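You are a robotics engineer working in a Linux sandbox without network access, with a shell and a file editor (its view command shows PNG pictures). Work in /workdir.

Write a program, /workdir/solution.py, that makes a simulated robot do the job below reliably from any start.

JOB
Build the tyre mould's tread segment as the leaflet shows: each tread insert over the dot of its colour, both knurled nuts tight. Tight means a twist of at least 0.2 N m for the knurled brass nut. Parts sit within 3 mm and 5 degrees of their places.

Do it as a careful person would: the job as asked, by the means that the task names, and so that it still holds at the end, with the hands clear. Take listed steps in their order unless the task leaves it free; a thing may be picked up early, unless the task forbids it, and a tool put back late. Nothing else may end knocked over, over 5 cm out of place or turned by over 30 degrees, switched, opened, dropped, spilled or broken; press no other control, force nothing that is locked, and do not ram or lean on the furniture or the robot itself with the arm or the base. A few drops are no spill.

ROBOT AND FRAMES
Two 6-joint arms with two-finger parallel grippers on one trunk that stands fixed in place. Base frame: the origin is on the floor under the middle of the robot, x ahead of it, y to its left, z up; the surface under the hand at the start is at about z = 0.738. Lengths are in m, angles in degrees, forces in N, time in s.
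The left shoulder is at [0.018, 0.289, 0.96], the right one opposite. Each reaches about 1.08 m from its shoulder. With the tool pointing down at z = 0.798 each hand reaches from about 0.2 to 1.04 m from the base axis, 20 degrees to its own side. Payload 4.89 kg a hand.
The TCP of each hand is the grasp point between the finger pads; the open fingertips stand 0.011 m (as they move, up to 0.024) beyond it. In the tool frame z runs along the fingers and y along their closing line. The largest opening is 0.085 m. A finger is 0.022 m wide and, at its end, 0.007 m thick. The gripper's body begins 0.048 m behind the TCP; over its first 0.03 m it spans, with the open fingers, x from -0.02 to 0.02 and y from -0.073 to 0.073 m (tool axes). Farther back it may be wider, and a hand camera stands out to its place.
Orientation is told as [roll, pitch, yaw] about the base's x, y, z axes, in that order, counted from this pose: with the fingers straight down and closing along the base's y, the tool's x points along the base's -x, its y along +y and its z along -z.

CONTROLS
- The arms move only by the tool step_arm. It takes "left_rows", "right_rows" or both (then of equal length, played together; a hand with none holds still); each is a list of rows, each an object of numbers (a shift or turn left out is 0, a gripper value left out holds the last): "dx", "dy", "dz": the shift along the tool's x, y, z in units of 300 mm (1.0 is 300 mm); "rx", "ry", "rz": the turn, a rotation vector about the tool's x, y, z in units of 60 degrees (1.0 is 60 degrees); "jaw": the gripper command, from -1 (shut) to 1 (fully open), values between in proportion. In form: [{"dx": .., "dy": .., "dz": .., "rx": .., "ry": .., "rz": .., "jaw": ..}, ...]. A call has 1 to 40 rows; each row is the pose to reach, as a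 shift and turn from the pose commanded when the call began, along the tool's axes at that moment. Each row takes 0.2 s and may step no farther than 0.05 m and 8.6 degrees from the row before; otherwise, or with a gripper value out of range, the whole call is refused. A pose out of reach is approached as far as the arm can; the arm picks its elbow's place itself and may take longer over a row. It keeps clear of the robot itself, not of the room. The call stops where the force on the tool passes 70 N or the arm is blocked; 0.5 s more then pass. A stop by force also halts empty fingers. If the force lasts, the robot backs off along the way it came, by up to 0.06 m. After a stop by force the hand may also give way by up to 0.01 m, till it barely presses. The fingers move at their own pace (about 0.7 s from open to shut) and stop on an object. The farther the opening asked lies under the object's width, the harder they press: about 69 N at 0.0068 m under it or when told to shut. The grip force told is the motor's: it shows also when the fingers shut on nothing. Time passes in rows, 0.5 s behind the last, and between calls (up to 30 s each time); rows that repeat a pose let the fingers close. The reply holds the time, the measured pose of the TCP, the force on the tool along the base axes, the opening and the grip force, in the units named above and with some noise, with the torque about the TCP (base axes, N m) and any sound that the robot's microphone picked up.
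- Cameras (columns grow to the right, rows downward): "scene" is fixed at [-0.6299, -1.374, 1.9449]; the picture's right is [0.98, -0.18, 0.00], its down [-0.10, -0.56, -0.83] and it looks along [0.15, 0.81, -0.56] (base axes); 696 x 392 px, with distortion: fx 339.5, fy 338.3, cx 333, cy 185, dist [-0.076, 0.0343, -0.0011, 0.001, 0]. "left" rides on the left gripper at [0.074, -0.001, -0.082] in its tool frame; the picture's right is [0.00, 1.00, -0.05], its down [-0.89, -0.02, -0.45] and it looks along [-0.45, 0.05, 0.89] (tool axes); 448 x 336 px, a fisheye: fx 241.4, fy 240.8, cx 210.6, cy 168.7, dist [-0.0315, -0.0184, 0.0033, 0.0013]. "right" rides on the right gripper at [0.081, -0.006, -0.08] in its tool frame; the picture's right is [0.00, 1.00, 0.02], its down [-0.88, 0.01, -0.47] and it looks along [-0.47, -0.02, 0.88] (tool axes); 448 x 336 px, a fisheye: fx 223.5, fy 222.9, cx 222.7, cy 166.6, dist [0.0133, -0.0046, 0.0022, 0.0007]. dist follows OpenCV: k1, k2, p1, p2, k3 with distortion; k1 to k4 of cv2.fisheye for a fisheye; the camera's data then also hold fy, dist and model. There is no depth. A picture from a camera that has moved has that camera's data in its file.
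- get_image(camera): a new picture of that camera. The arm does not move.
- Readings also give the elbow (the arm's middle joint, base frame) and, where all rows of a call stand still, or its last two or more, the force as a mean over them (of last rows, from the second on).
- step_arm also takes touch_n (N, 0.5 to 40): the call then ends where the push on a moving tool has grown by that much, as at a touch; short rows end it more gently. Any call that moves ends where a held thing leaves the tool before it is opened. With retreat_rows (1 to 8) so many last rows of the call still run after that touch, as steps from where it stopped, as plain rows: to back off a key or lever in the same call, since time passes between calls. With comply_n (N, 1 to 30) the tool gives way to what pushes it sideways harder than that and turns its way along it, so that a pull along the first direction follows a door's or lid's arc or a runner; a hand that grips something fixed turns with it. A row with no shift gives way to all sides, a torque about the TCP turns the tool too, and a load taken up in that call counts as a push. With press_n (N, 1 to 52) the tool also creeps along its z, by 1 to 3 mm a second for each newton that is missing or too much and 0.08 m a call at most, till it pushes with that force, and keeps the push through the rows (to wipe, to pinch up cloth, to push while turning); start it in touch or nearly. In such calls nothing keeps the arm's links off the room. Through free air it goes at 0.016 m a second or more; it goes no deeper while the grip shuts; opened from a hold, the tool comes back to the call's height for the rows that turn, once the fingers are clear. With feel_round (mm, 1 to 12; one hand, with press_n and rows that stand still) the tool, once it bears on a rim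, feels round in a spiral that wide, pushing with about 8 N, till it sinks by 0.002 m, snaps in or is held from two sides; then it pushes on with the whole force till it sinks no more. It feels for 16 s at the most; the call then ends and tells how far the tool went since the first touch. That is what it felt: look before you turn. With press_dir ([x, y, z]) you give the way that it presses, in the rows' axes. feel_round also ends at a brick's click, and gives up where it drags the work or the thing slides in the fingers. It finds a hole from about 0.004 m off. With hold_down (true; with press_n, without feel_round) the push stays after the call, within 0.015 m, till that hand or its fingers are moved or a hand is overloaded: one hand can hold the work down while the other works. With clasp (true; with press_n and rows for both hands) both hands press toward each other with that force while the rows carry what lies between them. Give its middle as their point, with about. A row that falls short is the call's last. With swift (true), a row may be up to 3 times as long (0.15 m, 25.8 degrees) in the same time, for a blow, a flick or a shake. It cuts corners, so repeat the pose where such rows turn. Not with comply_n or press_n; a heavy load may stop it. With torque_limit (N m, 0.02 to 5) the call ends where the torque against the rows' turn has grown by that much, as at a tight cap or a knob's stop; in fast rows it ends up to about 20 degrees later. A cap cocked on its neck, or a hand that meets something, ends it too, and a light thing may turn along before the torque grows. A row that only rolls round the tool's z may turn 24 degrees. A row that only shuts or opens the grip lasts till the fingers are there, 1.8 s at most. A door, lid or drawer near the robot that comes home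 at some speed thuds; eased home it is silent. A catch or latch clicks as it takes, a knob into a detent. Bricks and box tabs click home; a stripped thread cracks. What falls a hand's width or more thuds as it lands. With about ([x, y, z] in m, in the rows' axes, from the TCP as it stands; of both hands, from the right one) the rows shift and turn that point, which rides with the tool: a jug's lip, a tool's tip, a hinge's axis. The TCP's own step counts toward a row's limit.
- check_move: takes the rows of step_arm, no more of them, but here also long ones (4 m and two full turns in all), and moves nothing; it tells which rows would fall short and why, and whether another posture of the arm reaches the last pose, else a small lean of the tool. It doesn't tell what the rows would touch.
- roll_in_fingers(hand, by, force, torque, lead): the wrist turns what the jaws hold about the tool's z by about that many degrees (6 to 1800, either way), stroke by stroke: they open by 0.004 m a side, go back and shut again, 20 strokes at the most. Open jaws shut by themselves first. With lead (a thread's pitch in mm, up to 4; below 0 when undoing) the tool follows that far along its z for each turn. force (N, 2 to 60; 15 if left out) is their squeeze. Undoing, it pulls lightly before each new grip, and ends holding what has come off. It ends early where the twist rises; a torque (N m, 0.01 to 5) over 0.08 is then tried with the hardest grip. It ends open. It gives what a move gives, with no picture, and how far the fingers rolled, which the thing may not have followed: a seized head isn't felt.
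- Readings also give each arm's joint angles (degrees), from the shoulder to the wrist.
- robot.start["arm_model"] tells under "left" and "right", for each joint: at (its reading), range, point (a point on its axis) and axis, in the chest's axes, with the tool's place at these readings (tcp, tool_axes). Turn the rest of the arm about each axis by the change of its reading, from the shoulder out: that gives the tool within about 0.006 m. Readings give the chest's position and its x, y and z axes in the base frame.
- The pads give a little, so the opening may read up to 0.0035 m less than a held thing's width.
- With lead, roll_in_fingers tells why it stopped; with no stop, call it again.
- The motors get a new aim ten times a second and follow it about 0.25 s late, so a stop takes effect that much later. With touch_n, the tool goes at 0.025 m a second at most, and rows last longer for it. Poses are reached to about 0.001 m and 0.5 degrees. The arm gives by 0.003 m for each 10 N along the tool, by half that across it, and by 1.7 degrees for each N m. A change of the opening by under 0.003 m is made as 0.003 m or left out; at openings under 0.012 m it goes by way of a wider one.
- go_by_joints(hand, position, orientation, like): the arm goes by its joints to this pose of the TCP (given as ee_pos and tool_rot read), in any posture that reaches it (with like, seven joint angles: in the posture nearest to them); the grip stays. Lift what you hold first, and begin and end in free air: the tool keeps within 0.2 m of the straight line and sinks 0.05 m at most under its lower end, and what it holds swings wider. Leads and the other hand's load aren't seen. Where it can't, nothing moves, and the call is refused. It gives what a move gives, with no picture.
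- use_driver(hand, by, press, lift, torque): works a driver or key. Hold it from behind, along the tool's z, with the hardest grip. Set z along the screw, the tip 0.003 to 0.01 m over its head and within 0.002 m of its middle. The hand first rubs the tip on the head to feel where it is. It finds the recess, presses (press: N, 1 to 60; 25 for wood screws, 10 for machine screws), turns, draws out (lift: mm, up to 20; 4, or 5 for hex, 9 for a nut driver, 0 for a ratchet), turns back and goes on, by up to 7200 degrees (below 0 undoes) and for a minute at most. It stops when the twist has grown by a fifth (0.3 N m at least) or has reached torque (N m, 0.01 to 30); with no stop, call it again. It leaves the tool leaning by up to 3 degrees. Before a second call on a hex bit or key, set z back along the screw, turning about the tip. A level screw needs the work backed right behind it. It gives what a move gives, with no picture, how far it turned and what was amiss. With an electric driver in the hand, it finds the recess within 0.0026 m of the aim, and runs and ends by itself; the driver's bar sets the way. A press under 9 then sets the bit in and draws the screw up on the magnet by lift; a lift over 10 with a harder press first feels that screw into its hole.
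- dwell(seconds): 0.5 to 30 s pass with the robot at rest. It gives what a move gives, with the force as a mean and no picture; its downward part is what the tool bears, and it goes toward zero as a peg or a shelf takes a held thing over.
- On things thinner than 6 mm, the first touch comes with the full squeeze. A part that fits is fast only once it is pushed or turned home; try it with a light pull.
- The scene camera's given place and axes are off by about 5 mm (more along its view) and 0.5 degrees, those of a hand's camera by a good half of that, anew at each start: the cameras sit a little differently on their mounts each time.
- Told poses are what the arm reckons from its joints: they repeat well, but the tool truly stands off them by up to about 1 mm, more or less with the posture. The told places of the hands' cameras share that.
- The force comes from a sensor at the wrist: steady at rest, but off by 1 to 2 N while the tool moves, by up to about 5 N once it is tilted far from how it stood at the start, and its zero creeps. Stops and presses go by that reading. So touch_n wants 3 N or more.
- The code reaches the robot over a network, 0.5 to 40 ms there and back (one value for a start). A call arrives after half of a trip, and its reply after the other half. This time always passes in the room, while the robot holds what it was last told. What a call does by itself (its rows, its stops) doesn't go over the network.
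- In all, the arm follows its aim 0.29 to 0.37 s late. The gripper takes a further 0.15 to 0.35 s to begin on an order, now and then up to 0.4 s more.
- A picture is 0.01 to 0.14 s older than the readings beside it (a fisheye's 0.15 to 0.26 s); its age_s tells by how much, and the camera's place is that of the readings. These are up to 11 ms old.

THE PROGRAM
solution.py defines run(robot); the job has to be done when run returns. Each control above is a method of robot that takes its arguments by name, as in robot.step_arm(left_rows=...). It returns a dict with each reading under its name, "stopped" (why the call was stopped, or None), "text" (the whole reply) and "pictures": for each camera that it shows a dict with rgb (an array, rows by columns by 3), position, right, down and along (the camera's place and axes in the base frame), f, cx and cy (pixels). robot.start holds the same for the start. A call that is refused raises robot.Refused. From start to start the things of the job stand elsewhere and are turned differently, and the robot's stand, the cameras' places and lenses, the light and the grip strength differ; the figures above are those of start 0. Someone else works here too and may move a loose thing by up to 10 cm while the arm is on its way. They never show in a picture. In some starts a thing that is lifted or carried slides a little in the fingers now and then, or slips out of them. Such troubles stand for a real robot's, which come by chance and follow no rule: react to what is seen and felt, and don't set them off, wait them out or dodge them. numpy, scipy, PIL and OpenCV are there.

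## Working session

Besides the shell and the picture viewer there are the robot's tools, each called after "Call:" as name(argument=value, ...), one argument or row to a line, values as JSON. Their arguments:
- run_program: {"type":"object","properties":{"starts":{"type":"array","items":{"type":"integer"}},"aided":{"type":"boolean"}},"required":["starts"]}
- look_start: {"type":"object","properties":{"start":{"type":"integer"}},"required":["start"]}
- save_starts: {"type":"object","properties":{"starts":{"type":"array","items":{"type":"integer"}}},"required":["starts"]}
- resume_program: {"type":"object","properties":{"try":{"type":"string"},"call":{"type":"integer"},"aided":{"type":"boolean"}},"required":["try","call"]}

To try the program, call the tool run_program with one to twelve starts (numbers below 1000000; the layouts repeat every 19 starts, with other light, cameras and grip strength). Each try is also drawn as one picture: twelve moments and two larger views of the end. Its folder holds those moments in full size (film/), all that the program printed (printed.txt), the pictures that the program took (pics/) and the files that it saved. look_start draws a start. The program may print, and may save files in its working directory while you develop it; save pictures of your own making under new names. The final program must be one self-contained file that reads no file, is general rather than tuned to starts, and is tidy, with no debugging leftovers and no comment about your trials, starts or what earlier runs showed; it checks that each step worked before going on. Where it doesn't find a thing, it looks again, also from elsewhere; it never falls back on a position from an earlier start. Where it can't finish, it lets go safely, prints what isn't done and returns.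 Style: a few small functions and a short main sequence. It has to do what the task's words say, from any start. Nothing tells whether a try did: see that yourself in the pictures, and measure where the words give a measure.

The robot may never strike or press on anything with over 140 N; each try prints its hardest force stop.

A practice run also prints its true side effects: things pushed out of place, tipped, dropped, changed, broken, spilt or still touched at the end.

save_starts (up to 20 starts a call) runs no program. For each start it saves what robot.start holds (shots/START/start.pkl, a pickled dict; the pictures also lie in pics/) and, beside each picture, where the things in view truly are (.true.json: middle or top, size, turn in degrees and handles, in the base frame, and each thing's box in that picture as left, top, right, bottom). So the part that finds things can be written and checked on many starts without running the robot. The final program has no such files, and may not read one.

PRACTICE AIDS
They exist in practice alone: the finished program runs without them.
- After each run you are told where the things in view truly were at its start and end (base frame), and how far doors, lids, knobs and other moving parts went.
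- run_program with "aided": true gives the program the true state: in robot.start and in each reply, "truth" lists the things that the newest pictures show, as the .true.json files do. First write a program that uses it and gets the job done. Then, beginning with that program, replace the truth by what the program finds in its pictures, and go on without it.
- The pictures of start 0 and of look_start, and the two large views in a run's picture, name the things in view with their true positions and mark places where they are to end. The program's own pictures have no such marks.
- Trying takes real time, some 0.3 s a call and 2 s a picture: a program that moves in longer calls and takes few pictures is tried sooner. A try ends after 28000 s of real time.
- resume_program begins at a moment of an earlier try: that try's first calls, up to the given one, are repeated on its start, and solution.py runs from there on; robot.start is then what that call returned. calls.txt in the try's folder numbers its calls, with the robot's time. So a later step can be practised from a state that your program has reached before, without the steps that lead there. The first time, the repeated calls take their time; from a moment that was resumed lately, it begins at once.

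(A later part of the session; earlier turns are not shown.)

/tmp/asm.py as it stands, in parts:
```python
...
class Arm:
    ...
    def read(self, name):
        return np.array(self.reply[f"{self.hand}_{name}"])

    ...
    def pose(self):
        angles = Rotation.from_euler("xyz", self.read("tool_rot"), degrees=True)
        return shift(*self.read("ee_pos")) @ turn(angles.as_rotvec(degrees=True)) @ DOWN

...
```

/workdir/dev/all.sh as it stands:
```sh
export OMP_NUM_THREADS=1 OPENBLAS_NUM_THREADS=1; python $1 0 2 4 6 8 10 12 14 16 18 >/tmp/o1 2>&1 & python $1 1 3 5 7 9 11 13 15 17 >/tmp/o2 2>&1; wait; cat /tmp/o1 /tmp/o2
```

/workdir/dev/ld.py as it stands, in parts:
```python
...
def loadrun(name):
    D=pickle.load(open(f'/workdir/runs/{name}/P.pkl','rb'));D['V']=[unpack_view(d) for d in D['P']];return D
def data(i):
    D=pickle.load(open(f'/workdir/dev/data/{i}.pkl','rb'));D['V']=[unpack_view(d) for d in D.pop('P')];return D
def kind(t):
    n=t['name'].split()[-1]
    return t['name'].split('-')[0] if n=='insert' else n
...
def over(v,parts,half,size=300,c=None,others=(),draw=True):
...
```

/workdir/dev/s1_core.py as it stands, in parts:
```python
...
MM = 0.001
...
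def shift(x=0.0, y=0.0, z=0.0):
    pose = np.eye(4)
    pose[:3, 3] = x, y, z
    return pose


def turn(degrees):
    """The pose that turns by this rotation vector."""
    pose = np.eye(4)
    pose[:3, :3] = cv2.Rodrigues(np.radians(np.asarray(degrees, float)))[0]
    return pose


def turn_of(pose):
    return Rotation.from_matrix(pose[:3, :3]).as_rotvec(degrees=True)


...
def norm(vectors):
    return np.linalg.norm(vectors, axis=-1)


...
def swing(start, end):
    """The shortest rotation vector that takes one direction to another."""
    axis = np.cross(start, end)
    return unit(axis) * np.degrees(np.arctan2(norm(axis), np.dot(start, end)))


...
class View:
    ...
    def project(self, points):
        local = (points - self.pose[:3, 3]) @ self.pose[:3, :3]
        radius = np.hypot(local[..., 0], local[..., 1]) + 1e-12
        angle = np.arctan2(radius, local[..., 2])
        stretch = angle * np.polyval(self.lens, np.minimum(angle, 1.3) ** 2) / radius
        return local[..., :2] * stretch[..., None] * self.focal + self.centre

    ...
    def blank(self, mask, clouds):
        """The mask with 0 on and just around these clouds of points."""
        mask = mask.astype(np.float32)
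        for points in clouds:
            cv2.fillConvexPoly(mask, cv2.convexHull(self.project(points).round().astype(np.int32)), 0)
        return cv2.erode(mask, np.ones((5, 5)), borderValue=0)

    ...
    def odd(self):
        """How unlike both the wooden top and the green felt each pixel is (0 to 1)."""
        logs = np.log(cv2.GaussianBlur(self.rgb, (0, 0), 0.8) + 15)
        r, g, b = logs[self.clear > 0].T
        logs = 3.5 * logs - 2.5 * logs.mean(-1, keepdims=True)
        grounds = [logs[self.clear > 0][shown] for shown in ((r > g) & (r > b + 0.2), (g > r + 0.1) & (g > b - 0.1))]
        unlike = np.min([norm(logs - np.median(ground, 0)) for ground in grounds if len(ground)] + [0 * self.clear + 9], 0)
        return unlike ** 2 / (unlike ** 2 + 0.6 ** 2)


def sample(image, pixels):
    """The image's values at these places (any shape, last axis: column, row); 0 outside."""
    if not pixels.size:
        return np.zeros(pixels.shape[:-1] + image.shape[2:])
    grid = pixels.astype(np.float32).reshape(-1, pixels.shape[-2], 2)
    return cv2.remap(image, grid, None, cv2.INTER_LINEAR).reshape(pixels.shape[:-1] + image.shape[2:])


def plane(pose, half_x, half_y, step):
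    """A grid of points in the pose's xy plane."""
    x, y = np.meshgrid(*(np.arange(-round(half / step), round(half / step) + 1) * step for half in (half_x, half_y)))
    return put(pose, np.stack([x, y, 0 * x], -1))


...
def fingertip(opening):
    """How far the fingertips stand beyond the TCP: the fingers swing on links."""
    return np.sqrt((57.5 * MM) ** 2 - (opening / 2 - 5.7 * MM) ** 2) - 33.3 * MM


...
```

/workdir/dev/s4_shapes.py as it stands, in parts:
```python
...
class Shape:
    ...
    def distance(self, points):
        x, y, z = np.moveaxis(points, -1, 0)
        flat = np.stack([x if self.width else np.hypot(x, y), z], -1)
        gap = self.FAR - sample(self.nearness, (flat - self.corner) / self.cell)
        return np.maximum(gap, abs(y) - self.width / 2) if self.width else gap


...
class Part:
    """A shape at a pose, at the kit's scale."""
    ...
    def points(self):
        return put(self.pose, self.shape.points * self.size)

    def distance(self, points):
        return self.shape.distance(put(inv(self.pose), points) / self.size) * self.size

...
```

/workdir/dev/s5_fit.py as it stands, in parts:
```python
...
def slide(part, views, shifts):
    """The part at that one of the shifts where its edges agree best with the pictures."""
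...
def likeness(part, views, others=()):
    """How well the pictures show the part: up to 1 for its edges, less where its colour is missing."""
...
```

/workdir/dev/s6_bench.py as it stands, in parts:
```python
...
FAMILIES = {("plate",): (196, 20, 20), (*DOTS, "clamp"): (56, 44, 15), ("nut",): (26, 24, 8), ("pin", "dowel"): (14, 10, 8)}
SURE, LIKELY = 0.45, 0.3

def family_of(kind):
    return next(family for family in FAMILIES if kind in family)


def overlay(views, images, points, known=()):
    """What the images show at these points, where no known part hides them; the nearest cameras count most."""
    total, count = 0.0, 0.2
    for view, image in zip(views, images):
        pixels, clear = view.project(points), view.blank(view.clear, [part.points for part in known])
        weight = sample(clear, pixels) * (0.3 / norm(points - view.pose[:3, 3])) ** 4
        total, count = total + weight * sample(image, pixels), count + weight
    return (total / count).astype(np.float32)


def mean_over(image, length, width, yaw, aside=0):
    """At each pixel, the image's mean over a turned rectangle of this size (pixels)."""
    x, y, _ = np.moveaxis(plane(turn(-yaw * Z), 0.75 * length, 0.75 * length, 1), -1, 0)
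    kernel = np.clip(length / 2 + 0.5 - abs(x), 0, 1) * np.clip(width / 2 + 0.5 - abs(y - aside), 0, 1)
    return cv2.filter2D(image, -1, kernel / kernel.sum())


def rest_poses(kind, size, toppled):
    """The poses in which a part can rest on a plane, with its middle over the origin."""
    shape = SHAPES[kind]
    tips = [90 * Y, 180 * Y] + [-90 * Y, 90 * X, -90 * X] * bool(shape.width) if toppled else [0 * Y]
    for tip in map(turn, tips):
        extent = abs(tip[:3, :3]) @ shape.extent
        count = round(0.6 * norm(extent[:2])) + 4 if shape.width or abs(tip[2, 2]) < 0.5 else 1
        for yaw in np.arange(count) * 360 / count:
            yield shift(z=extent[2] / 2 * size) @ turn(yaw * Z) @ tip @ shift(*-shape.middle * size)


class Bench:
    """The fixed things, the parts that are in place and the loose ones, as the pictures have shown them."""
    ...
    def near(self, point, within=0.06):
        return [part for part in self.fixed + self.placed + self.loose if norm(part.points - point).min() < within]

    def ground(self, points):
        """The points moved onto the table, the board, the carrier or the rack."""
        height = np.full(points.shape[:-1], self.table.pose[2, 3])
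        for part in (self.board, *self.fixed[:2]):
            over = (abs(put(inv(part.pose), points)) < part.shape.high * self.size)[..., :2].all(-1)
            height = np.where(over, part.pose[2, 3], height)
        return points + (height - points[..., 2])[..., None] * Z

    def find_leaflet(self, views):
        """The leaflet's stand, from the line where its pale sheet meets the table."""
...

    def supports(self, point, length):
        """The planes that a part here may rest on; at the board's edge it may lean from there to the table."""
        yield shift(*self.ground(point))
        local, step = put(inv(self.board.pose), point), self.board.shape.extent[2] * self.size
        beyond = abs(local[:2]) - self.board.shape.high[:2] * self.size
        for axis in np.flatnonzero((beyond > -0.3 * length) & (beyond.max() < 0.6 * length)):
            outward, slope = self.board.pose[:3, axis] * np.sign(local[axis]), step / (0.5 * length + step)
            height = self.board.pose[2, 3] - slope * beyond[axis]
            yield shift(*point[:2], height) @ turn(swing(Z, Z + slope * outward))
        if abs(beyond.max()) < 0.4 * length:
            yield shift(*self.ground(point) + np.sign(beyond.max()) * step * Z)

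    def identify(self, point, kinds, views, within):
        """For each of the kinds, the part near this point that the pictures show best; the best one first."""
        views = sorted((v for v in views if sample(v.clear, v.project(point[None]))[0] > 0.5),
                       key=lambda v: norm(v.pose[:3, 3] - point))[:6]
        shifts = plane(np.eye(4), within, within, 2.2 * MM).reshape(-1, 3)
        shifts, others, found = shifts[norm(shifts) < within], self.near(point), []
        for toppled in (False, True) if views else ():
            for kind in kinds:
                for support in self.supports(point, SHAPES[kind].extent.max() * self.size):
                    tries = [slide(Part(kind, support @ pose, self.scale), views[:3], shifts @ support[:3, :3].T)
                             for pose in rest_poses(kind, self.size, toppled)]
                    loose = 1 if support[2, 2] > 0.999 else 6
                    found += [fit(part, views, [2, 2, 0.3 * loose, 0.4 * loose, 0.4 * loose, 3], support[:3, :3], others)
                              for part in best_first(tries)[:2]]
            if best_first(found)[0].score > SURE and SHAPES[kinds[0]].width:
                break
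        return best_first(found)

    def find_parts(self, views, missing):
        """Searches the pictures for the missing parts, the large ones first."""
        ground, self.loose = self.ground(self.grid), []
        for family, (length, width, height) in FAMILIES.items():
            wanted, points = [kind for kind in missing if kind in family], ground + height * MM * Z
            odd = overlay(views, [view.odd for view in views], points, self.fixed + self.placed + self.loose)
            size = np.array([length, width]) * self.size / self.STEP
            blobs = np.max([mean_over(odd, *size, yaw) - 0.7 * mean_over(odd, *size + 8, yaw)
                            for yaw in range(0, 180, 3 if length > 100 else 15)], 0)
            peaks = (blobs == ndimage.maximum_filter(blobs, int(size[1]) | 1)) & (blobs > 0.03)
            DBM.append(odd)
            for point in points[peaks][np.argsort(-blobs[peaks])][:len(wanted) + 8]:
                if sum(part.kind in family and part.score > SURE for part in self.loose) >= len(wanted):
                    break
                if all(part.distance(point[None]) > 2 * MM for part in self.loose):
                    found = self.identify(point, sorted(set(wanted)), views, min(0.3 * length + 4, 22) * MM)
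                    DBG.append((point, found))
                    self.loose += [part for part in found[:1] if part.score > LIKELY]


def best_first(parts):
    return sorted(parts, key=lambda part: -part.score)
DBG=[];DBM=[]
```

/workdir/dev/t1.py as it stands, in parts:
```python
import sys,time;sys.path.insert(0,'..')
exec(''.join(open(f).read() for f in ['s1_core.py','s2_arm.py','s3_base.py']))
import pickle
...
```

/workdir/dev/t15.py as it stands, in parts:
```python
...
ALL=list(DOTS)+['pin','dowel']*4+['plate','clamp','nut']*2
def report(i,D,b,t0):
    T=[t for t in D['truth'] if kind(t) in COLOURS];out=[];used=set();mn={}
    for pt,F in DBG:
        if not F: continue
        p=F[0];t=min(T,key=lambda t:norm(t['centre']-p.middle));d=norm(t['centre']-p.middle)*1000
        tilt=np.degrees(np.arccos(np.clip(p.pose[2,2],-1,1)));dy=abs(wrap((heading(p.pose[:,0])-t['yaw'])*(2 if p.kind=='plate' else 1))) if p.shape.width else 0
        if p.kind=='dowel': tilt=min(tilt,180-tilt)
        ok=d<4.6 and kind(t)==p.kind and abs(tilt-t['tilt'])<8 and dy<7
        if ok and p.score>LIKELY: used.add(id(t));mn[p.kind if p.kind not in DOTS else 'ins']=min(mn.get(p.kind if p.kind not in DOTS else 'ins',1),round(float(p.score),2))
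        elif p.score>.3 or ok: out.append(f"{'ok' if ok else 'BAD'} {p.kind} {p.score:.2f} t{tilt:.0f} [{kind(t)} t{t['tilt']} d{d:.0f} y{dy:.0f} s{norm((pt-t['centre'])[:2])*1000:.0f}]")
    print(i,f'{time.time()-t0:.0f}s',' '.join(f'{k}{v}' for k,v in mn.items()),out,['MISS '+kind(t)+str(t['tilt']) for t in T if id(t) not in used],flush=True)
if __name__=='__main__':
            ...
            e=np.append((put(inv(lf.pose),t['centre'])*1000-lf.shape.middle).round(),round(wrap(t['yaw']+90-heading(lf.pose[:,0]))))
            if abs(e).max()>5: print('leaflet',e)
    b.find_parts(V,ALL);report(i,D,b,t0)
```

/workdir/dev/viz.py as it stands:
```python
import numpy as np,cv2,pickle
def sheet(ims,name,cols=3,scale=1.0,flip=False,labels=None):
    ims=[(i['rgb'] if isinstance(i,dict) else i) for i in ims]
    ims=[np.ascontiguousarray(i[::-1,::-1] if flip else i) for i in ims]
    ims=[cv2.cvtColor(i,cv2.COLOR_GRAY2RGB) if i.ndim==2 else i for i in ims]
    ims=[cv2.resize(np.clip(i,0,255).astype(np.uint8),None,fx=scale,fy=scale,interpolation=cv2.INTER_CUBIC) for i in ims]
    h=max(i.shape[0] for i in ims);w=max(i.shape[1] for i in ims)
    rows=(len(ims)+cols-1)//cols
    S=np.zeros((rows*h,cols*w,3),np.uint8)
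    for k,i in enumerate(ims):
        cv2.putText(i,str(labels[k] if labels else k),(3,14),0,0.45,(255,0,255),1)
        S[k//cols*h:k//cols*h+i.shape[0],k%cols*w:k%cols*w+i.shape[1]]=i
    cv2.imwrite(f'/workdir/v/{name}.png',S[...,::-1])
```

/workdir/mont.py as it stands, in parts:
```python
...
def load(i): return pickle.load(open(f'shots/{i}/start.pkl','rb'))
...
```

View /workdir/v/a.png

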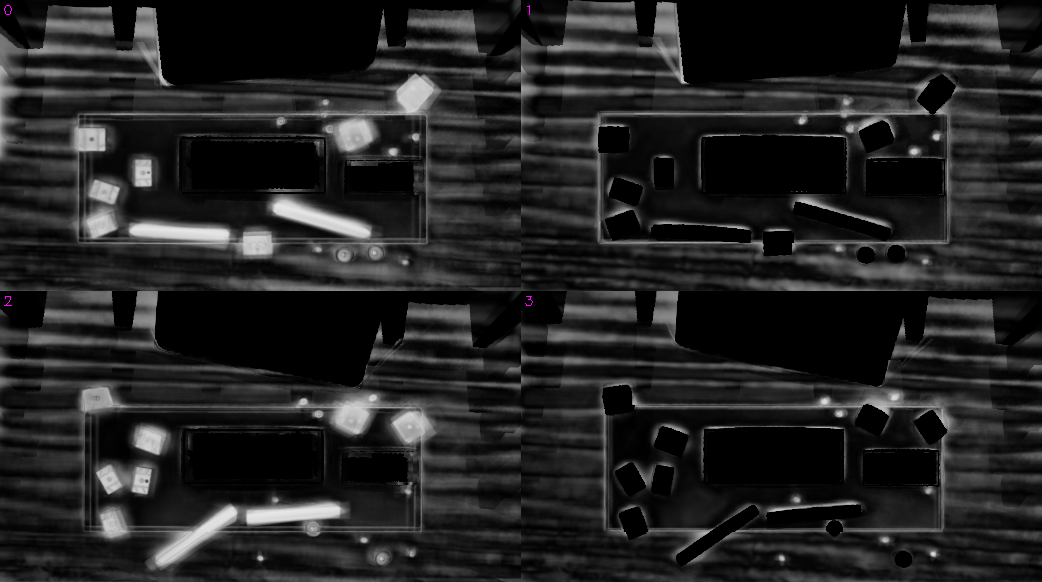

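```bash
cd /workdir/dev; cat > t18.py <<'E'
from t15 import *
for i in map(int,sys.argv[1:]):
    D=data(i);b=Bench(D['B'],D['k']);V=[v for v in D['V'] if v.tag=='survey'];out=[]
    for t in D['truth']:
        kd=kind(t)
        if kd not in COLOURS: continue
        c=np.array(t['centre']);F=b.identify(c,[kd],D['V'],.004)
        G=[p for p in F if abs(np.degrees(np.arccos(min(1,p.pose[2,2])))-t['tilt'])<10]
        out.append((kd,(G or F)[0].pose,(G or F)[0].score,t['tilt']))
    pickle.dump((out,b.find_leaflet(V).pose),open(f'data/fit{i}.pkl','wb'))
E
bash all.sh t18.py; cat > t19.py <<'E'
from t15 import *
res={}
def ov(views,points,known,prior,er):
    total,count=.2*prior,.2
    for view in views:
        pixels, clear = view.project(points), view.blank(view.clear, [part.points for part in known])
        if er: clear=cv2.erode(clear,np.ones((3,3)))
        weight = sample(clear, pixels) * (0.3 / norm(points - view.pose[:3, 3])) ** 4
        total, count = total + weight * sample(view.odd, pixels), count + weight
    return (total / count).astype(np.float32)
for i in range(19):
    D=data(i);b=Bench(D['B'],D['k']);V=[v for v in D['V'] if v.tag=='survey'];F,lf=pickle.load(open(f'data/fit{i}.pkl','rb'))
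    P=[Part(kd,T,D['k']) for kd,T,_,_ in F];known=b.fixed+[Part('leaflet',lf,1)]
    for fam,(l,w,h) in FAMILIES.items():
        pts=b.ground(b.grid)+h*MM*Z;size=np.array([l,w])*D['k']/2
        for prior in (0,.35):
            odd=ov(V,pts,known,prior,0);Ys=range(0,180,3 if l>100 else 15)
            R={'box':np.max([mean_over(odd,*size,y)-mean_over(odd,*size+8,y)*.9 for y in Ys],0)}
            if l<100:
                R['cross']=np.max([mean_over(odd,*size,y)-.9*np.maximum(mean_over(odd,*size+[16,0],y),mean_over(odd,*size[::-1]+[16,0],y+90)) for y in Ys],0)
                R['min']=cv2.GaussianBlur(odd,(0,0),size[1]/3.5)-.9*np.max([mean_over(odd,size[0]*1.5+12,size[1],y) for y in Ys],0)
            for nm,r in R.items():
                pk=(r==ndimage.maximum_filter(r,int(size[1])|1))&(r>.04*prior/.35);S=pts[pk][np.argsort(-r[pk])]
                for p in P:
                    if p.kind in fam:
                        d=norm((S-p.middle)[:,:2]);res.setdefault((fam[0],prior,nm),[]).append((d.min()*1000,d.argmin()))
        known+=[p for p in P if p.kind in fam]
for key in sorted(res):
    a=np.array(res[key]);print(key,'dist',np.sort(a[:,0])[[len(a)//2,-4,-3,-2,-1]].round(),'rank',np.sort(a[:,1])[[-10,-5,-4,-3,-2,-1]])
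E
python t19.py
```

```text
('nut', 0, 'box') dist [2. 5. 5. 6. 6.] rank [ 1.  2.  2.  3.  7. 11.]
('nut', 0, 'cross') dist [2. 4. 4. 5. 5.] rank [1. 1. 2. 3. 5. 6.]
('nut', 0, 'min') dist [3. 8. 9. 9. 9.] rank [2. 3. 5. 6. 6. 8.]
('nut', 0.35, 'box') dist [2. 4. 4. 5. 5.] rank [1. 1. 1. 3. 3. 8.]
('nut', 0.35, 'cross') dist [2. 4. 4. 5. 5.] rank [1. 1. 1. 2. 2. 5.]
('nut', 0.35, 'min') dist [3. 6. 7. 8. 8.] rank [2. 3. 3. 4. 5. 8.]
('pin', 0, 'box') dist [1. 6. 7. 7. 7.] rank [26. 30. 30. 32. 33. 38.]
('pin', 0, 'cross') dist [2. 6. 7. 7. 9.] rank [23. 32. 32. 32. 35. 40.]
('pin', 0, 'min') dist [ 1.  7.  8.  8. 11.] rank [ 9. 13. 14. 16. 21. 25.]
('pin', 0.35, 'box') dist [1. 6. 6. 7. 7.] rank [10. 13. 15. 16. 16. 19.]
('pin', 0.35, 'cross') dist [2. 6. 7. 7. 9.] rank [11. 15. 17. 19. 21. 21.]
('pin', 0.35, 'min') dist [1. 6. 7. 7. 8.] rank [ 8.  9. 12. 12. 18. 22.]
('plate', 0, 'box') dist [ 3.  9.  9. 10. 12.] rank [1. 2. 2. 2. 3. 3.]
('plate', 0.35, 'box') dist [ 3.  9. 10. 10. 12.] rank [1. 2. 2. 2. 3. 3.]
('red', 0, 'box') dist [ 7. 21. 22. 24. 27.] rank [7. 8. 8. 8. 8. 9.]
('red', 0, 'cross') dist [ 5. 21. 21. 22. 24.] rank [6. 7. 7. 8. 8. 9.]
('red', 0, 'min') dist [ 8. 22. 25. 26. 27.] rank [7. 8. 8. 8. 9. 9.]
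('red', 0.35, 'box') dist [ 7. 21. 22. 23. 24.] rank [7. 8. 8. 9. 9. 9.]
('red', 0.35, 'cross') dist [ 5. 21. 21. 22. 24.] rank [6. 7. 7. 7. 8. 8.]
('red', 0.35, 'min') dist [ 8. 22. 22. 23. 27.] rank [7. 8. 8. 9. 9. 9.]
```

```bash
cd /workdir/dev; python - <<'E'
s=open('s1_core.py').read()
s=s.replace("logs = 3.5 * logs - 2.5 * logs.mean","logs = 4.5 * logs - 3.5 * logs.mean").replace("0.6 ** 2)","0.7 ** 2)")
open('s1_core.py','w').write(s)
s=open('s6_bench.py').read()
s=s.replace("total, count = 0.0, 0.2","total, count = 0.06, 0.2")
a=s.index('            size = np.array([length');b=s.index('                if sum(part.kind')
s=s[:a]+'''            for point in points[blobs(odd, length * MM / self.STEP, width * MM / self.STEP)][:2 * len(wanted) + 8]:
'''+s[b:]
s=s.replace('def rest_poses','''def blobs(image, length, width):
    """The rows and columns of bright patches of about this size, the plainest first."""
    bright = np.max([mean_over(image, length, width, yaw)
                     - 0.9 * np.maximum(mean_over(image, length + 16, width, yaw), mean_over(image, length, width + 16, yaw))
                     for yaw in np.arange(0, 180, min(15, 360 / length))], 0)
    peaks = np.argwhere((bright == ndimage.maximum_filter(bright, int(width) | 1)) & (bright > 0.04))
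    return tuple(peaks[np.argsort(-bright[tuple(peaks.T)])].T)


def rest_poses''')
s=s.replace("plane(turn(-yaw * Z), 0.75 * length, 0.75 * length, 1)","plane(turn(-yaw * Z), reach, reach, 1)").replace("    x, y, _ = np.moveaxis(plane(turn(-yaw","    reach = np.hypot(length, width) / 2 + 2\n    x, y, _ = np.moveaxis(plane(turn(-yaw")
s=s.replace("min(0.3 * length + 4, 22) * MM","(0.5 * width + 5) * MM")
open('s6_bench.py','w').write(s)
s=open('t15.py').read()
s=s.replace("p.score>.3 ","p.score>.36 ").replace("if abs(e).max()>5","if abs(e).max()>9")
open('t15.py','w').write(s)
E
bash all.sh t15.py
```

```text
0 18s plate0.88 ins0.54 clamp0.74 nut0.8 pin0.42 dowel0.51 ['BAD pin 0.46 t180 [pin t0 d1 y0 s1]', 'BAD pin 0.46 t180 [pin t0 d1 y0 s1]'] ['MISS pin0', 'MISS pin0']
2 18s plate0.84 ins0.54 clamp0.7 nut0.7 pin0.49 dowel0.45 [] []
4 20s plate0.82 ins0.52 clamp0.68 nut0.75 pin0.52 dowel0.38 [] []
6 19s plate0.78 ins0.5 clamp0.68 nut0.79 pin0.39 dowel0.5 ['BAD dowel 0.36 t90 [plate t0 d33 y0 s28]'] []
8 29s plate0.84 ins0.53 clamp0.7 nut0.79 pin0.52 dowel0.42 ['BAD dowel 0.41 t0 [pin t0 d2 y0 s1]', 'BAD dowel 0.39 t90 [pin t0 d60 y0 s63]'] ['MISS pin0']
10 18s plate0.8 ins0.53 clamp0.74 nut0.77 pin0.49 dowel0.43 [] []
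12 19s plate0.83 ins0.5 clamp0.69 nut0.71 pin0.42 dowel0.5 ['BAD dowel 0.58 t0 [pin t0 d1 y0 s2]'] ['MISS pin0']
14 19s plate0.86 ins0.52 clamp0.74 nut0.62 pin0.48 dowel0.51 ['BAD pin 0.51 t180 [pin t0 d1 y0 s1]'] ['MISS pin0']
16 16s plate0.85 ins0.48 clamp0.68 nut0.87 pin0.5 dowel0.41 ['BAD pin 0.50 t180 [pin t0 d1 y0 s0]', 'BAD dowel 0.43 t90 [pin t0 d43 y0 s41]', 'BAD dowel 0.57 t90 [plate t0 d58 y0 s60]'] ['MISS pin0']
18 54s plate0.86 ins0.59 clamp0.73 nut0.81 pin0.53 dowel0.45 ['BAD red 0.43 t0 [red t13 d7 y2 s2]', 'BAD clamp 0.40 t0 [dowel t0 d68 y78 s48]', 'BAD nut 0.78 t0 [pin t0 d46 y0 s42]', 'BAD dowel 0.49 t0 [green t0 d21 y0 s28]', 'BAD dowel 0.44 t0 [green t0 d26 y0 s35]'] ['MISS red13', 'MISS pin0', 'MISS pin0']
1 17s plate0.78 ins0.54 clamp0.75 nut0.4 pin0.51 dowel0.52 ['BAD pin 0.53 t180 [pin t0 d1 y0 s1]'] ['MISS pin0']
3 15s plate0.8 ins0.54 clamp0.75 nut0.74 pin0.52 dowel0.5 [] []
5 17s plate0.85 ins0.49 clamp0.69 nut0.72 pin0.39 dowel0.53 [] []
7 14s plate0.86 ins0.58 clamp0.71 nut0.77 pin0.5 dowel0.53 ['BAD nut 0.78 t0 [pin t0 d100 y0 s97]'] []
9 18s plate0.84 ins0.55 clamp0.67 nut0.73 dowel0.51 pin0.35 [] []
11 15s plate0.84 ins0.55 clamp0.68 nut0.71 pin0.58 dowel0.46 [] []
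13 14s plate0.87 ins0.6 clamp0.72 nut0.73 pin0.52 dowel0.48 [] []
15 13s plate0.87 ins0.5 clamp0.73 nut0.79 pin0.57 dowel0.52 ['BAD pin 0.49 t180 [pin t0 d1 y0 s2]'] ['MISS pin0']
17 54s plate0.76 ins0.42 clamp0.71 nut0.69 pin0.38 dowel0.44 ['BAD dowel 0.40 t90 [red t20 d79 y0 s71]', 'BAD dowel 0.40 t81 [clamp t0 d43 y0 s41]'] ['MISS dowel0']
```

```bash
cd /workdir/dev; cat >> ld.py <<'E'
def mosaic(V,b,parts=(),st=.0017,z=-20):
    T=b.base@shift(0.015,0.03,z*MM);G=plane(T,.52,.3,st)
    im=np.dstack([overlay(V,[v.rgb[...,c] for v in V],G) for c in range(3)]).clip(0,255).astype(np.uint8)[::-1].copy()
    for p in parts:
        q=put(inv(T),p.points)[:,:2]/st*[1,-1]+[im.shape[1]/2,im.shape[0]/2]
        cv2.polylines(im,[cv2.convexHull(q.astype(np.int32))],True,(255,0,0));cv2.putText(im,f'{p.kind[:3]}{p.score*100:.0f}',tuple(q.max(0).astype(int)),0,.33,(0,0,0))
    return im
E
cat > t17.py <<'E'
from t15 import *
ims=[]
for i in map(int,sys.argv[1:]):
    D=data(i);t0=time.time();b=Bench(D['B'],D['k']);V=[v for v in D['V'] if v.tag=='survey'];DBG.clear();DBM.clear()
    b.fixed.append(b.find_leaflet(V));b.find_parts(V,ALL);ims+=[mosaic(V,b,b.loose),DBM[3][::-1]*255]
sheet(ims,'a',2)
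E
python t17.py 17 18
```

```text
Traceback (most recent call last):
  File "/workdir/dev/t17.py", line 5, in <module>
    b.fixed.append(b.find_leaflet(V));b.find_parts(V,ALL);ims+=[mosaic(V,b,b.loose),DBM[3][::-1]*255]
                                                                                    ~~~^^^
IndexError: list index out of range
```

View /workdir/v/a.png

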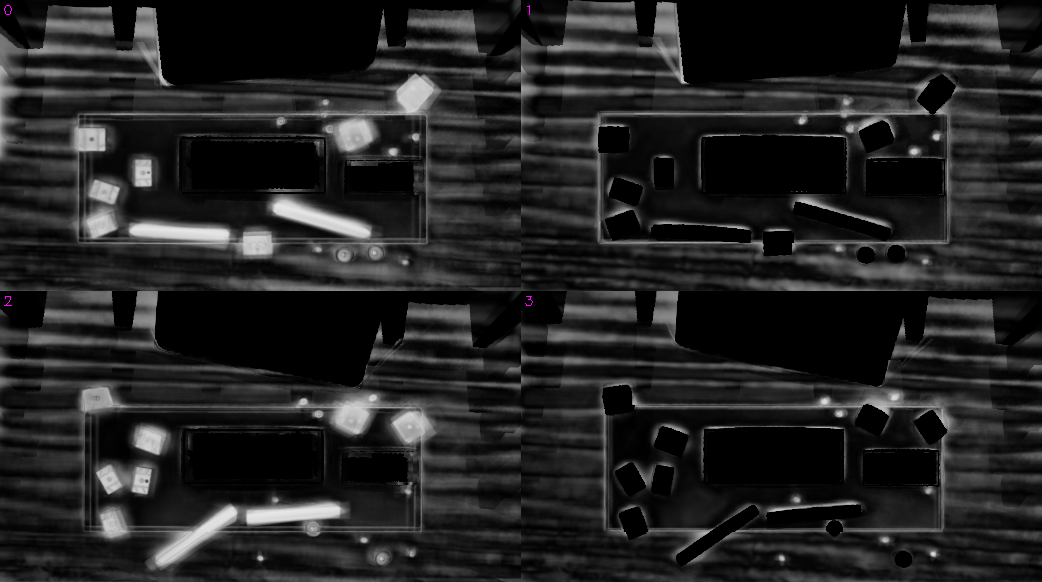

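```bash
cd /workdir/dev; sed -i 's/,DBM\[3\]\[::-1\]\*255\]/]/' t17.py; python t17.py 17 18
```

```text
(no output)
```

View /workdir/v/a.png

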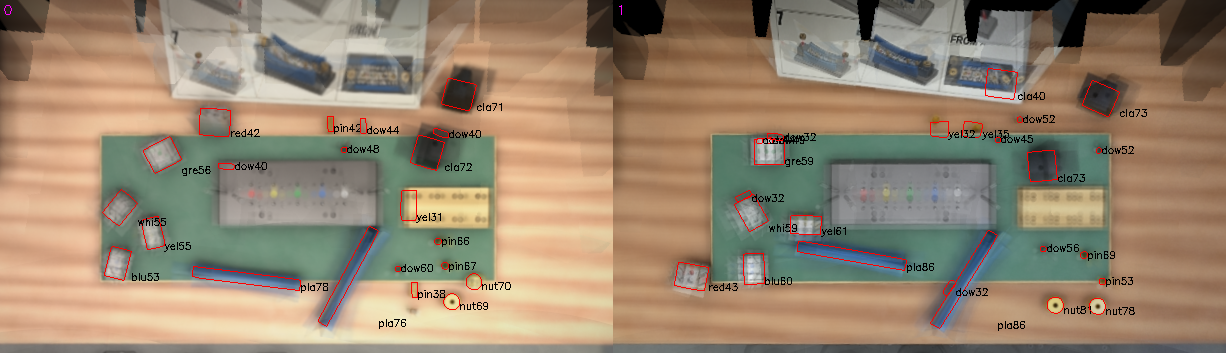

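```bash
cd /workdir/dev; python - <<'E'
s=open('s6_bench.py').read()
a=s.index('    def supports');b=s.index('def best_first')
s=s[:a]+'''    def supports(self, point, length):
        """The planes that a part here may rest on; at the board's edge it may lean from there to the table."""
        yield shift(*self.ground(point))
        local, step = put(inv(self.board.pose), point), self.board.shape.extent[2] * self.size
        beyond = abs(local[:2]) - self.board.shape.high[:2] * self.size
        for axis in np.flatnonzero((beyond > -0.3 * length) & (beyond.max() < 0.6 * length)):
            slope = step / max(beyond[axis] + 0.45 * length, 1.8 * step)
            normal = Z + slope * np.sign(local[axis]) * self.board.pose[:3, axis]
            yield shift(*point[:2], self.board.pose[2, 3] - slope * beyond[axis]) @ turn(swing(Z, normal))
        if abs(beyond.max()) < 0.4 * length:
            yield shift(*self.ground(point) + np.sign(beyond.max()) * step * Z)

    def settle(self, part, support, views, others):
        """The part fitted to the pictures; it scores less where it floats, sinks into something or has toppled."""
        slack = 1 if support[2, 2] > 0.999 and abs(part.pose[2, 2]) > 0.9 else 6
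        part = fit(part, views, [2, 2, 0.3 * slack, 0.4 * slack, 0.4 * slack, 3], support[:3, :3], others)
        gap = min(other.distance(part.points).min() for other in (self.table, self.board, *others))
        part.score -= 0.03 * max(abs(gap) / MM - 2, 0) + 0.02 * (1 - part.pose[2, 2])
        return part

    def identify(self, point, kinds, views, within):
        """The part of one of these kinds, near this point, that the pictures show best."""
        views = sorted((v for v in views if sample(v.clear, v.project(point[None]))[0] > 0.5),
                       key=lambda v: norm(v.pose[:3, 3] - point))[:6]
        shifts = plane(np.eye(4), within, within, 2.2 * MM).reshape(-1, 3)
        shifts, others, found = shifts[norm(shifts) < within], self.near(point), [Part(kinds[0], shift(*point), 1)]
        for toppled in (False, True) if views else ():
            for kind in kinds:
                for support in self.supports(point, SHAPES[kind].extent.max() * self.size):
                    tries = [slide(Part(kind, support @ pose, self.scale), views[:3], shifts @ support[:3, :3].T)
                             for pose in rest_poses(kind, self.size, toppled)]
                    found += [self.settle(part, support, views, others) for part in best_first(tries)[:3]]
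            if best_first(found)[0].score > SURE and SHAPES[kinds[0]].width:
                break
        DBG.append((point, best_first(found)))
        return best_first(found)[0]

    def find_parts(self, views, missing):
        """Searches the pictures for the missing parts, the large ones first."""
        ground, self.loose = self.ground(self.grid), []
        for family, (length, width, height) in FAMILIES.items():
            wanted, points = [kind for kind in missing if kind in family], ground + height * MM * Z
            odd = overlay(views, [view.odd for view in views], points, self.fixed + self.placed + self.loose)
            for point in points[blobs(odd, length * MM / self.STEP, width * MM / self.STEP)][:2 * len(wanted) + 12]:
                if sum(part.kind in family and part.score > SURE for part in self.loose) >= len(wanted):
                    break
                if all(part.distance(point[None]) > 2 * MM for part in self.fixed + self.placed + self.loose):
                    part = self.identify(point, sorted(set(wanted)), views, (0.5 * width + 5) * MM)
                    if LIKELY / 2 < part.score:
                        part = best_first([part, self.identify(part.middle, [part.kind], views, 8 * MM)])[0]
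                    self.loose += [part] * bool(part.score > LIKELY)
            surplus = best_first(part for part in self.loose if part.kind in family)[len(wanted) + 2 * (length < 20):]
            self.loose = [part for part in self.loose if part not in surplus]


'''+s[b:]
s=s.replace("SURE, LIKELY = 0.45, 0.3","SURE, LIKELY = 0.42, 0.28")
open('s6_bench.py','w').write(s)
s=open('t15.py').read()
s=s.replace("for pt,F in DBG:","for pt,F in [(p.middle,[p]) for p in b.loose]:").replace("p.score>.36 ","p.score>.2 ")
s+='''    b.loose=[];L=[]
    for kd,T,_,tilt in pickle.load(open(f'data/fit{i}.pkl','rb'))[0]:
        p=Part(kd,T,D['k']);C=[v for v in D['V'] if v.tag=='close' and norm(v.thing['centre']-p.middle)<.007]
        if len(C)<2: continue
        q=b.identify(p.middle,family_of(kd),C,.008);F=DBG[-1][1]
        same=lambda a,c:a.kind==c.kind and (abs(a.pose[:3,2]@c.pose[:3,2]) if kd=='dowel' else a.pose[:3,2]@c.pose[:3,2])>.9 and(not a.shape.width or kd=='plate' or a.pose[:3,0]@c.pose[:3,0]>.9)
        good=max([f.score for f in F if same(f,p)]+[0]);bad=best_first(f for f in F if not same(f,p))[0]
        if good<.42 or good-bad.score<.05 or norm(q.middle-p.middle)>.002: L.append(f'{kd}{tilt} {good:.2f} v {bad.kind}{np.degrees(np.arccos(np.clip(bad.pose[2,2],-1,1))):.0f} {bad.score:.2f} d{norm(q.middle-p.middle)*1000:.0f}')
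    print('    close',L)
'''
open('t15.py','w').write(s)
E
bash all.sh t15.py
```

```text
0 31s plate0.88 ins0.55 clamp0.74 nut0.8 pin0.42 dowel0.51 ['BAD dowel 0.35 t90 [white t0 d34 y0 s32]', 'BAD dowel 0.33 t90 [plate t7 d33 y0 s29]'] []
Traceback (most recent call last):
  File "/workdir/dev/t15.py", line 30, in <module>
    good=max([f.score for f in F if same(f,p)]+[0]);bad=best_first(f for f in F if not same(f,p))[0]
                                                        ~~~~~~~~~~~~~~~~~~~~~~~~~~~~~~~~~~~~~~~~~^^^
IndexError: list index out of range
1 28s plate0.78 ins0.54 clamp0.75 nut0.41 pin0.51 dowel0.52 ['BAD dowel 0.31 t90 [dowel t0 d39 y0 s38]'] []
Traceback (most recent call last):
  File "/workdir/dev/t15.py", line 30, in <module>
    good=max([f.score for f in F if same(f,p)]+[0]);bad=best_first(f for f in F if not same(f,p))[0]
                                                        ~~~~~~~~~~~~~~~~~~~~~~~~~~~~~~~~~~~~~~~~~^^^
IndexError: list index out of range
```

```bash
cd /workdir/dev; sed -i "s/bad=best_first(f for f in F if not same(f,p))\[0\]/bad=best_first([f for f in F if not same(f,p)]+[p])[0]/" t15.py; sed -i "s/elif p.score>.2 or ok/elif p.score>.4 or ok/; s/' '.join(f'{k}{v}' for k,v in mn.items())/min(mn.items(),key=lambda a:a[1])/" t15.py; bash all.sh t15.py
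```

```text
0 31s ('pin', 0.42) [] []
    close ['dowel0 0.38 v pin0 0.32 d0']
2 25s ('dowel', 0.45) [] []
    close ['dowel0 0.40 v pin0 0.16 d0', 'dowel0 0.33 v dowel90 0.23 d1']
4 33s ('dowel', 0.37) [] []
    close ['dowel0 0.29 v pin0 0.05 d0', 'dowel0 0.40 v dowel29 0.15 d0']
6 31s ('pin', 0.39) [] []
    close ['dowel90 0.38 v pin90 0.13 d0']
8 45s ('dowel', 0.42) ['BAD dowel 0.41 t0 [pin t0 d2 y0 s1]'] ['MISS pin0']
    close ['dowel0 0.34 v dowel90 0.15 d0', 'dowel0 0.37 v pin0 0.20 d0', 'clamp23 0.63 v clamp15 0.60 d1', 'nut0 0.69 v nut29 0.66 d0']
10 26s ('dowel', 0.43) [] []
    close ['dowel0 0.42 v dowel90 0.17 d0', 'clamp27 0.45 v clamp25 0.76 d0']
12 32s ('pin', 0.42) ['BAD dowel 0.58 t0 [pin t0 d0 y0 s0]'] ['MISS pin0']
    close ['dowel0 0.41 v pin0 0.18 d0', 'dowel0 0.25 v dowel90 0.20 d1', 'clamp0 0.58 v clamp0 0.70 d0']
14 28s ('pin', 0.48) ['BAD dowel 0.48 t90 [plate t7 d31 y0 s11]'] ['MISS dowel0']
    close ['dowel0 0.39 v pin0 0.26 d0', 'dowel0 0.33 v pin0 0.23 d0']
16 23s ('dowel', 0.41) ['BAD dowel 0.41 t90 [pin t0 d42 y0 s42]', 'BAD dowel 0.55 t90 [plate t0 d58 y0 s57]'] []
    close []
18 19s ('dowel', 0.45) ['BAD red 0.43 t0 [red t13 d7 y2 s2]', 'BAD nut 0.78 t0 [pin t0 d46 y0 s43]'] ['MISS red13']
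    close []
1 29s ('nut', 0.41) [] []
    close []
3 22s ('dowel', 0.5) ['BAD plate 0.80 t13 [plate t0 d3 y1 s3]'] ['MISS plate0']
    close ['dowel0 0.37 v pin0 0.26 d0']
5 28s ('pin', 0.39) [] []
    close ['dowel0 0.34 v pin0 0.24 d0', 'nut0 0.73 v nut27 0.72 d0']
7 21s ('pin', 0.5) ['BAD nut 0.78 t0 [pin t0 d100 y0 s99]'] []
    close []
9 30s ('pin', 0.35) [] []
    close ['green17 0.59 v green17 0.54 d0', 'dowel0 0.31 v dowel90 0.23 d0', 'nut0 0.71 v nut29 0.67 d0']
11 22s ('dowel', 0.46) [] []
    close ['clamp14 0.51 v clamp0 0.47 d1']
13 20s ('dowel', 0.48) [] []
    close ['dowel0 0.27 v dowel90 0.22 d0', 'dowel90 0.43 v dowel68 0.31 d5']
15 18s ('pin', 0.48) [] []
    close ['dowel0 0.37 v pin0 0.25 d0']
17 25s ('pin', 0.36) [] []
    close ['pin86 0.40 v dowel90 0.37 d0', 'dowel0 0.39 v pin0 0.24 d0', 'nut0 0.72 v nut26 0.68 d0']
```

```bash
cd /workdir/dev; cat > t20.py <<'E'
from ld import *
D=loadrun('009_start16');k=.9627;B=data(16)['B']
H=dict(pin=(12,21),dowel=(10,17),plate=(18,23),clamp=(52,22),nut=(28,6));ims=[];L=[];seen={}
for v in D['V']:
    if 'above' not in v.tag or v.kind=='yellow': continue
    w,h=H.get(v.kind,(54,6));C=[]
    for s in (0,180):
        p=Part(v.kind,v.tool@inv(shift(4*MM*(v.kind=='dowel'),0,h*k*MM+fingertip(w*k*MM))@turn(s*Z)@DOWN),k)
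        q=fit(p,[v],[2,.3,2,.2,3,.2],v.tool[:3,:3]);C.append((q.score,p,q))
    _,p,q=max(C,key=lambda c:c[0]);e=np.append((q.middle-p.middle)@v.tool[:3,:3]*1000,turn_of(q.pose@inv(p.pose))@v.tool[:3,1])
    print(v.kind,round(likeness(p,[v]),2),round(q.score,2),e.round(1))
    seen[v.kind]=seen.get(v.kind,0)+1
    if seen[v.kind]<3 and v.kind not in('white',):
        im=over(v,[p],.06 if p.shape.width else .03,250);ims.append(im);L.append(v.kind)
for v in (D['V'][2],D['V'][16]):
    im=v.rgb.copy();im[cv2.Canny((v.clear*255).astype(np.uint8),1,2)>0]=(255,0,0);ims.append(im[::-1,::-1][:251,100:351]);L.append('')
sheet(ims,'a',5,labels=L)
E
python t20.py
```

```text
red 0.72 0.76 [ 0.1  0.1 -0.7 -0.4]
green 0.61 0.6 [-0.6 -0.1  0.7 -0.7]
blue 0.56 0.6 [-0.2  0.1  1.2  0.2]
white 0.41 0.44 [-0.1  0.3  0.  -0.6]
pin 0.39 0.42 [-0.2 -0.2 -0.2  0.8]
pin 0.34 0.35 [-0.2  0.1  0.5  0.1]
pin 0.21 0.27 [-0.6  0.1  0.2 -1.4]
pin 0.26 0.27 [-0.  -0.   0.4  0.2]
dowel 0.24 0.24 [ 0.1 -0.   0.   0.5]
dowel 0.12 0.12 [ 0.1 -0.   0.2  0.4]
dowel 0.23 0.24 [ 0.1 -0.  -0.   0.7]
dowel 0.07 0.14 [-0.3 -0.   0.2 -2.3]
plate 0.82 0.84 [-0.1 -0.1  0.5 -0.6]
plate 0.75 0.79 [-0.5  0.1 -0.7 -0.2]
clamp 0.53 0.6 [-0.  -0.1 -0.3  0.6]
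clamp 0.52 0.62 [-0.2  0.1 -0.3  0.4]
nut 0.78 0.82 [ 0.2 -0.2  0.3 -1. ]
nut 0.66 0.68 [ 0.1 -0.2 -0.2 -0.1]
```

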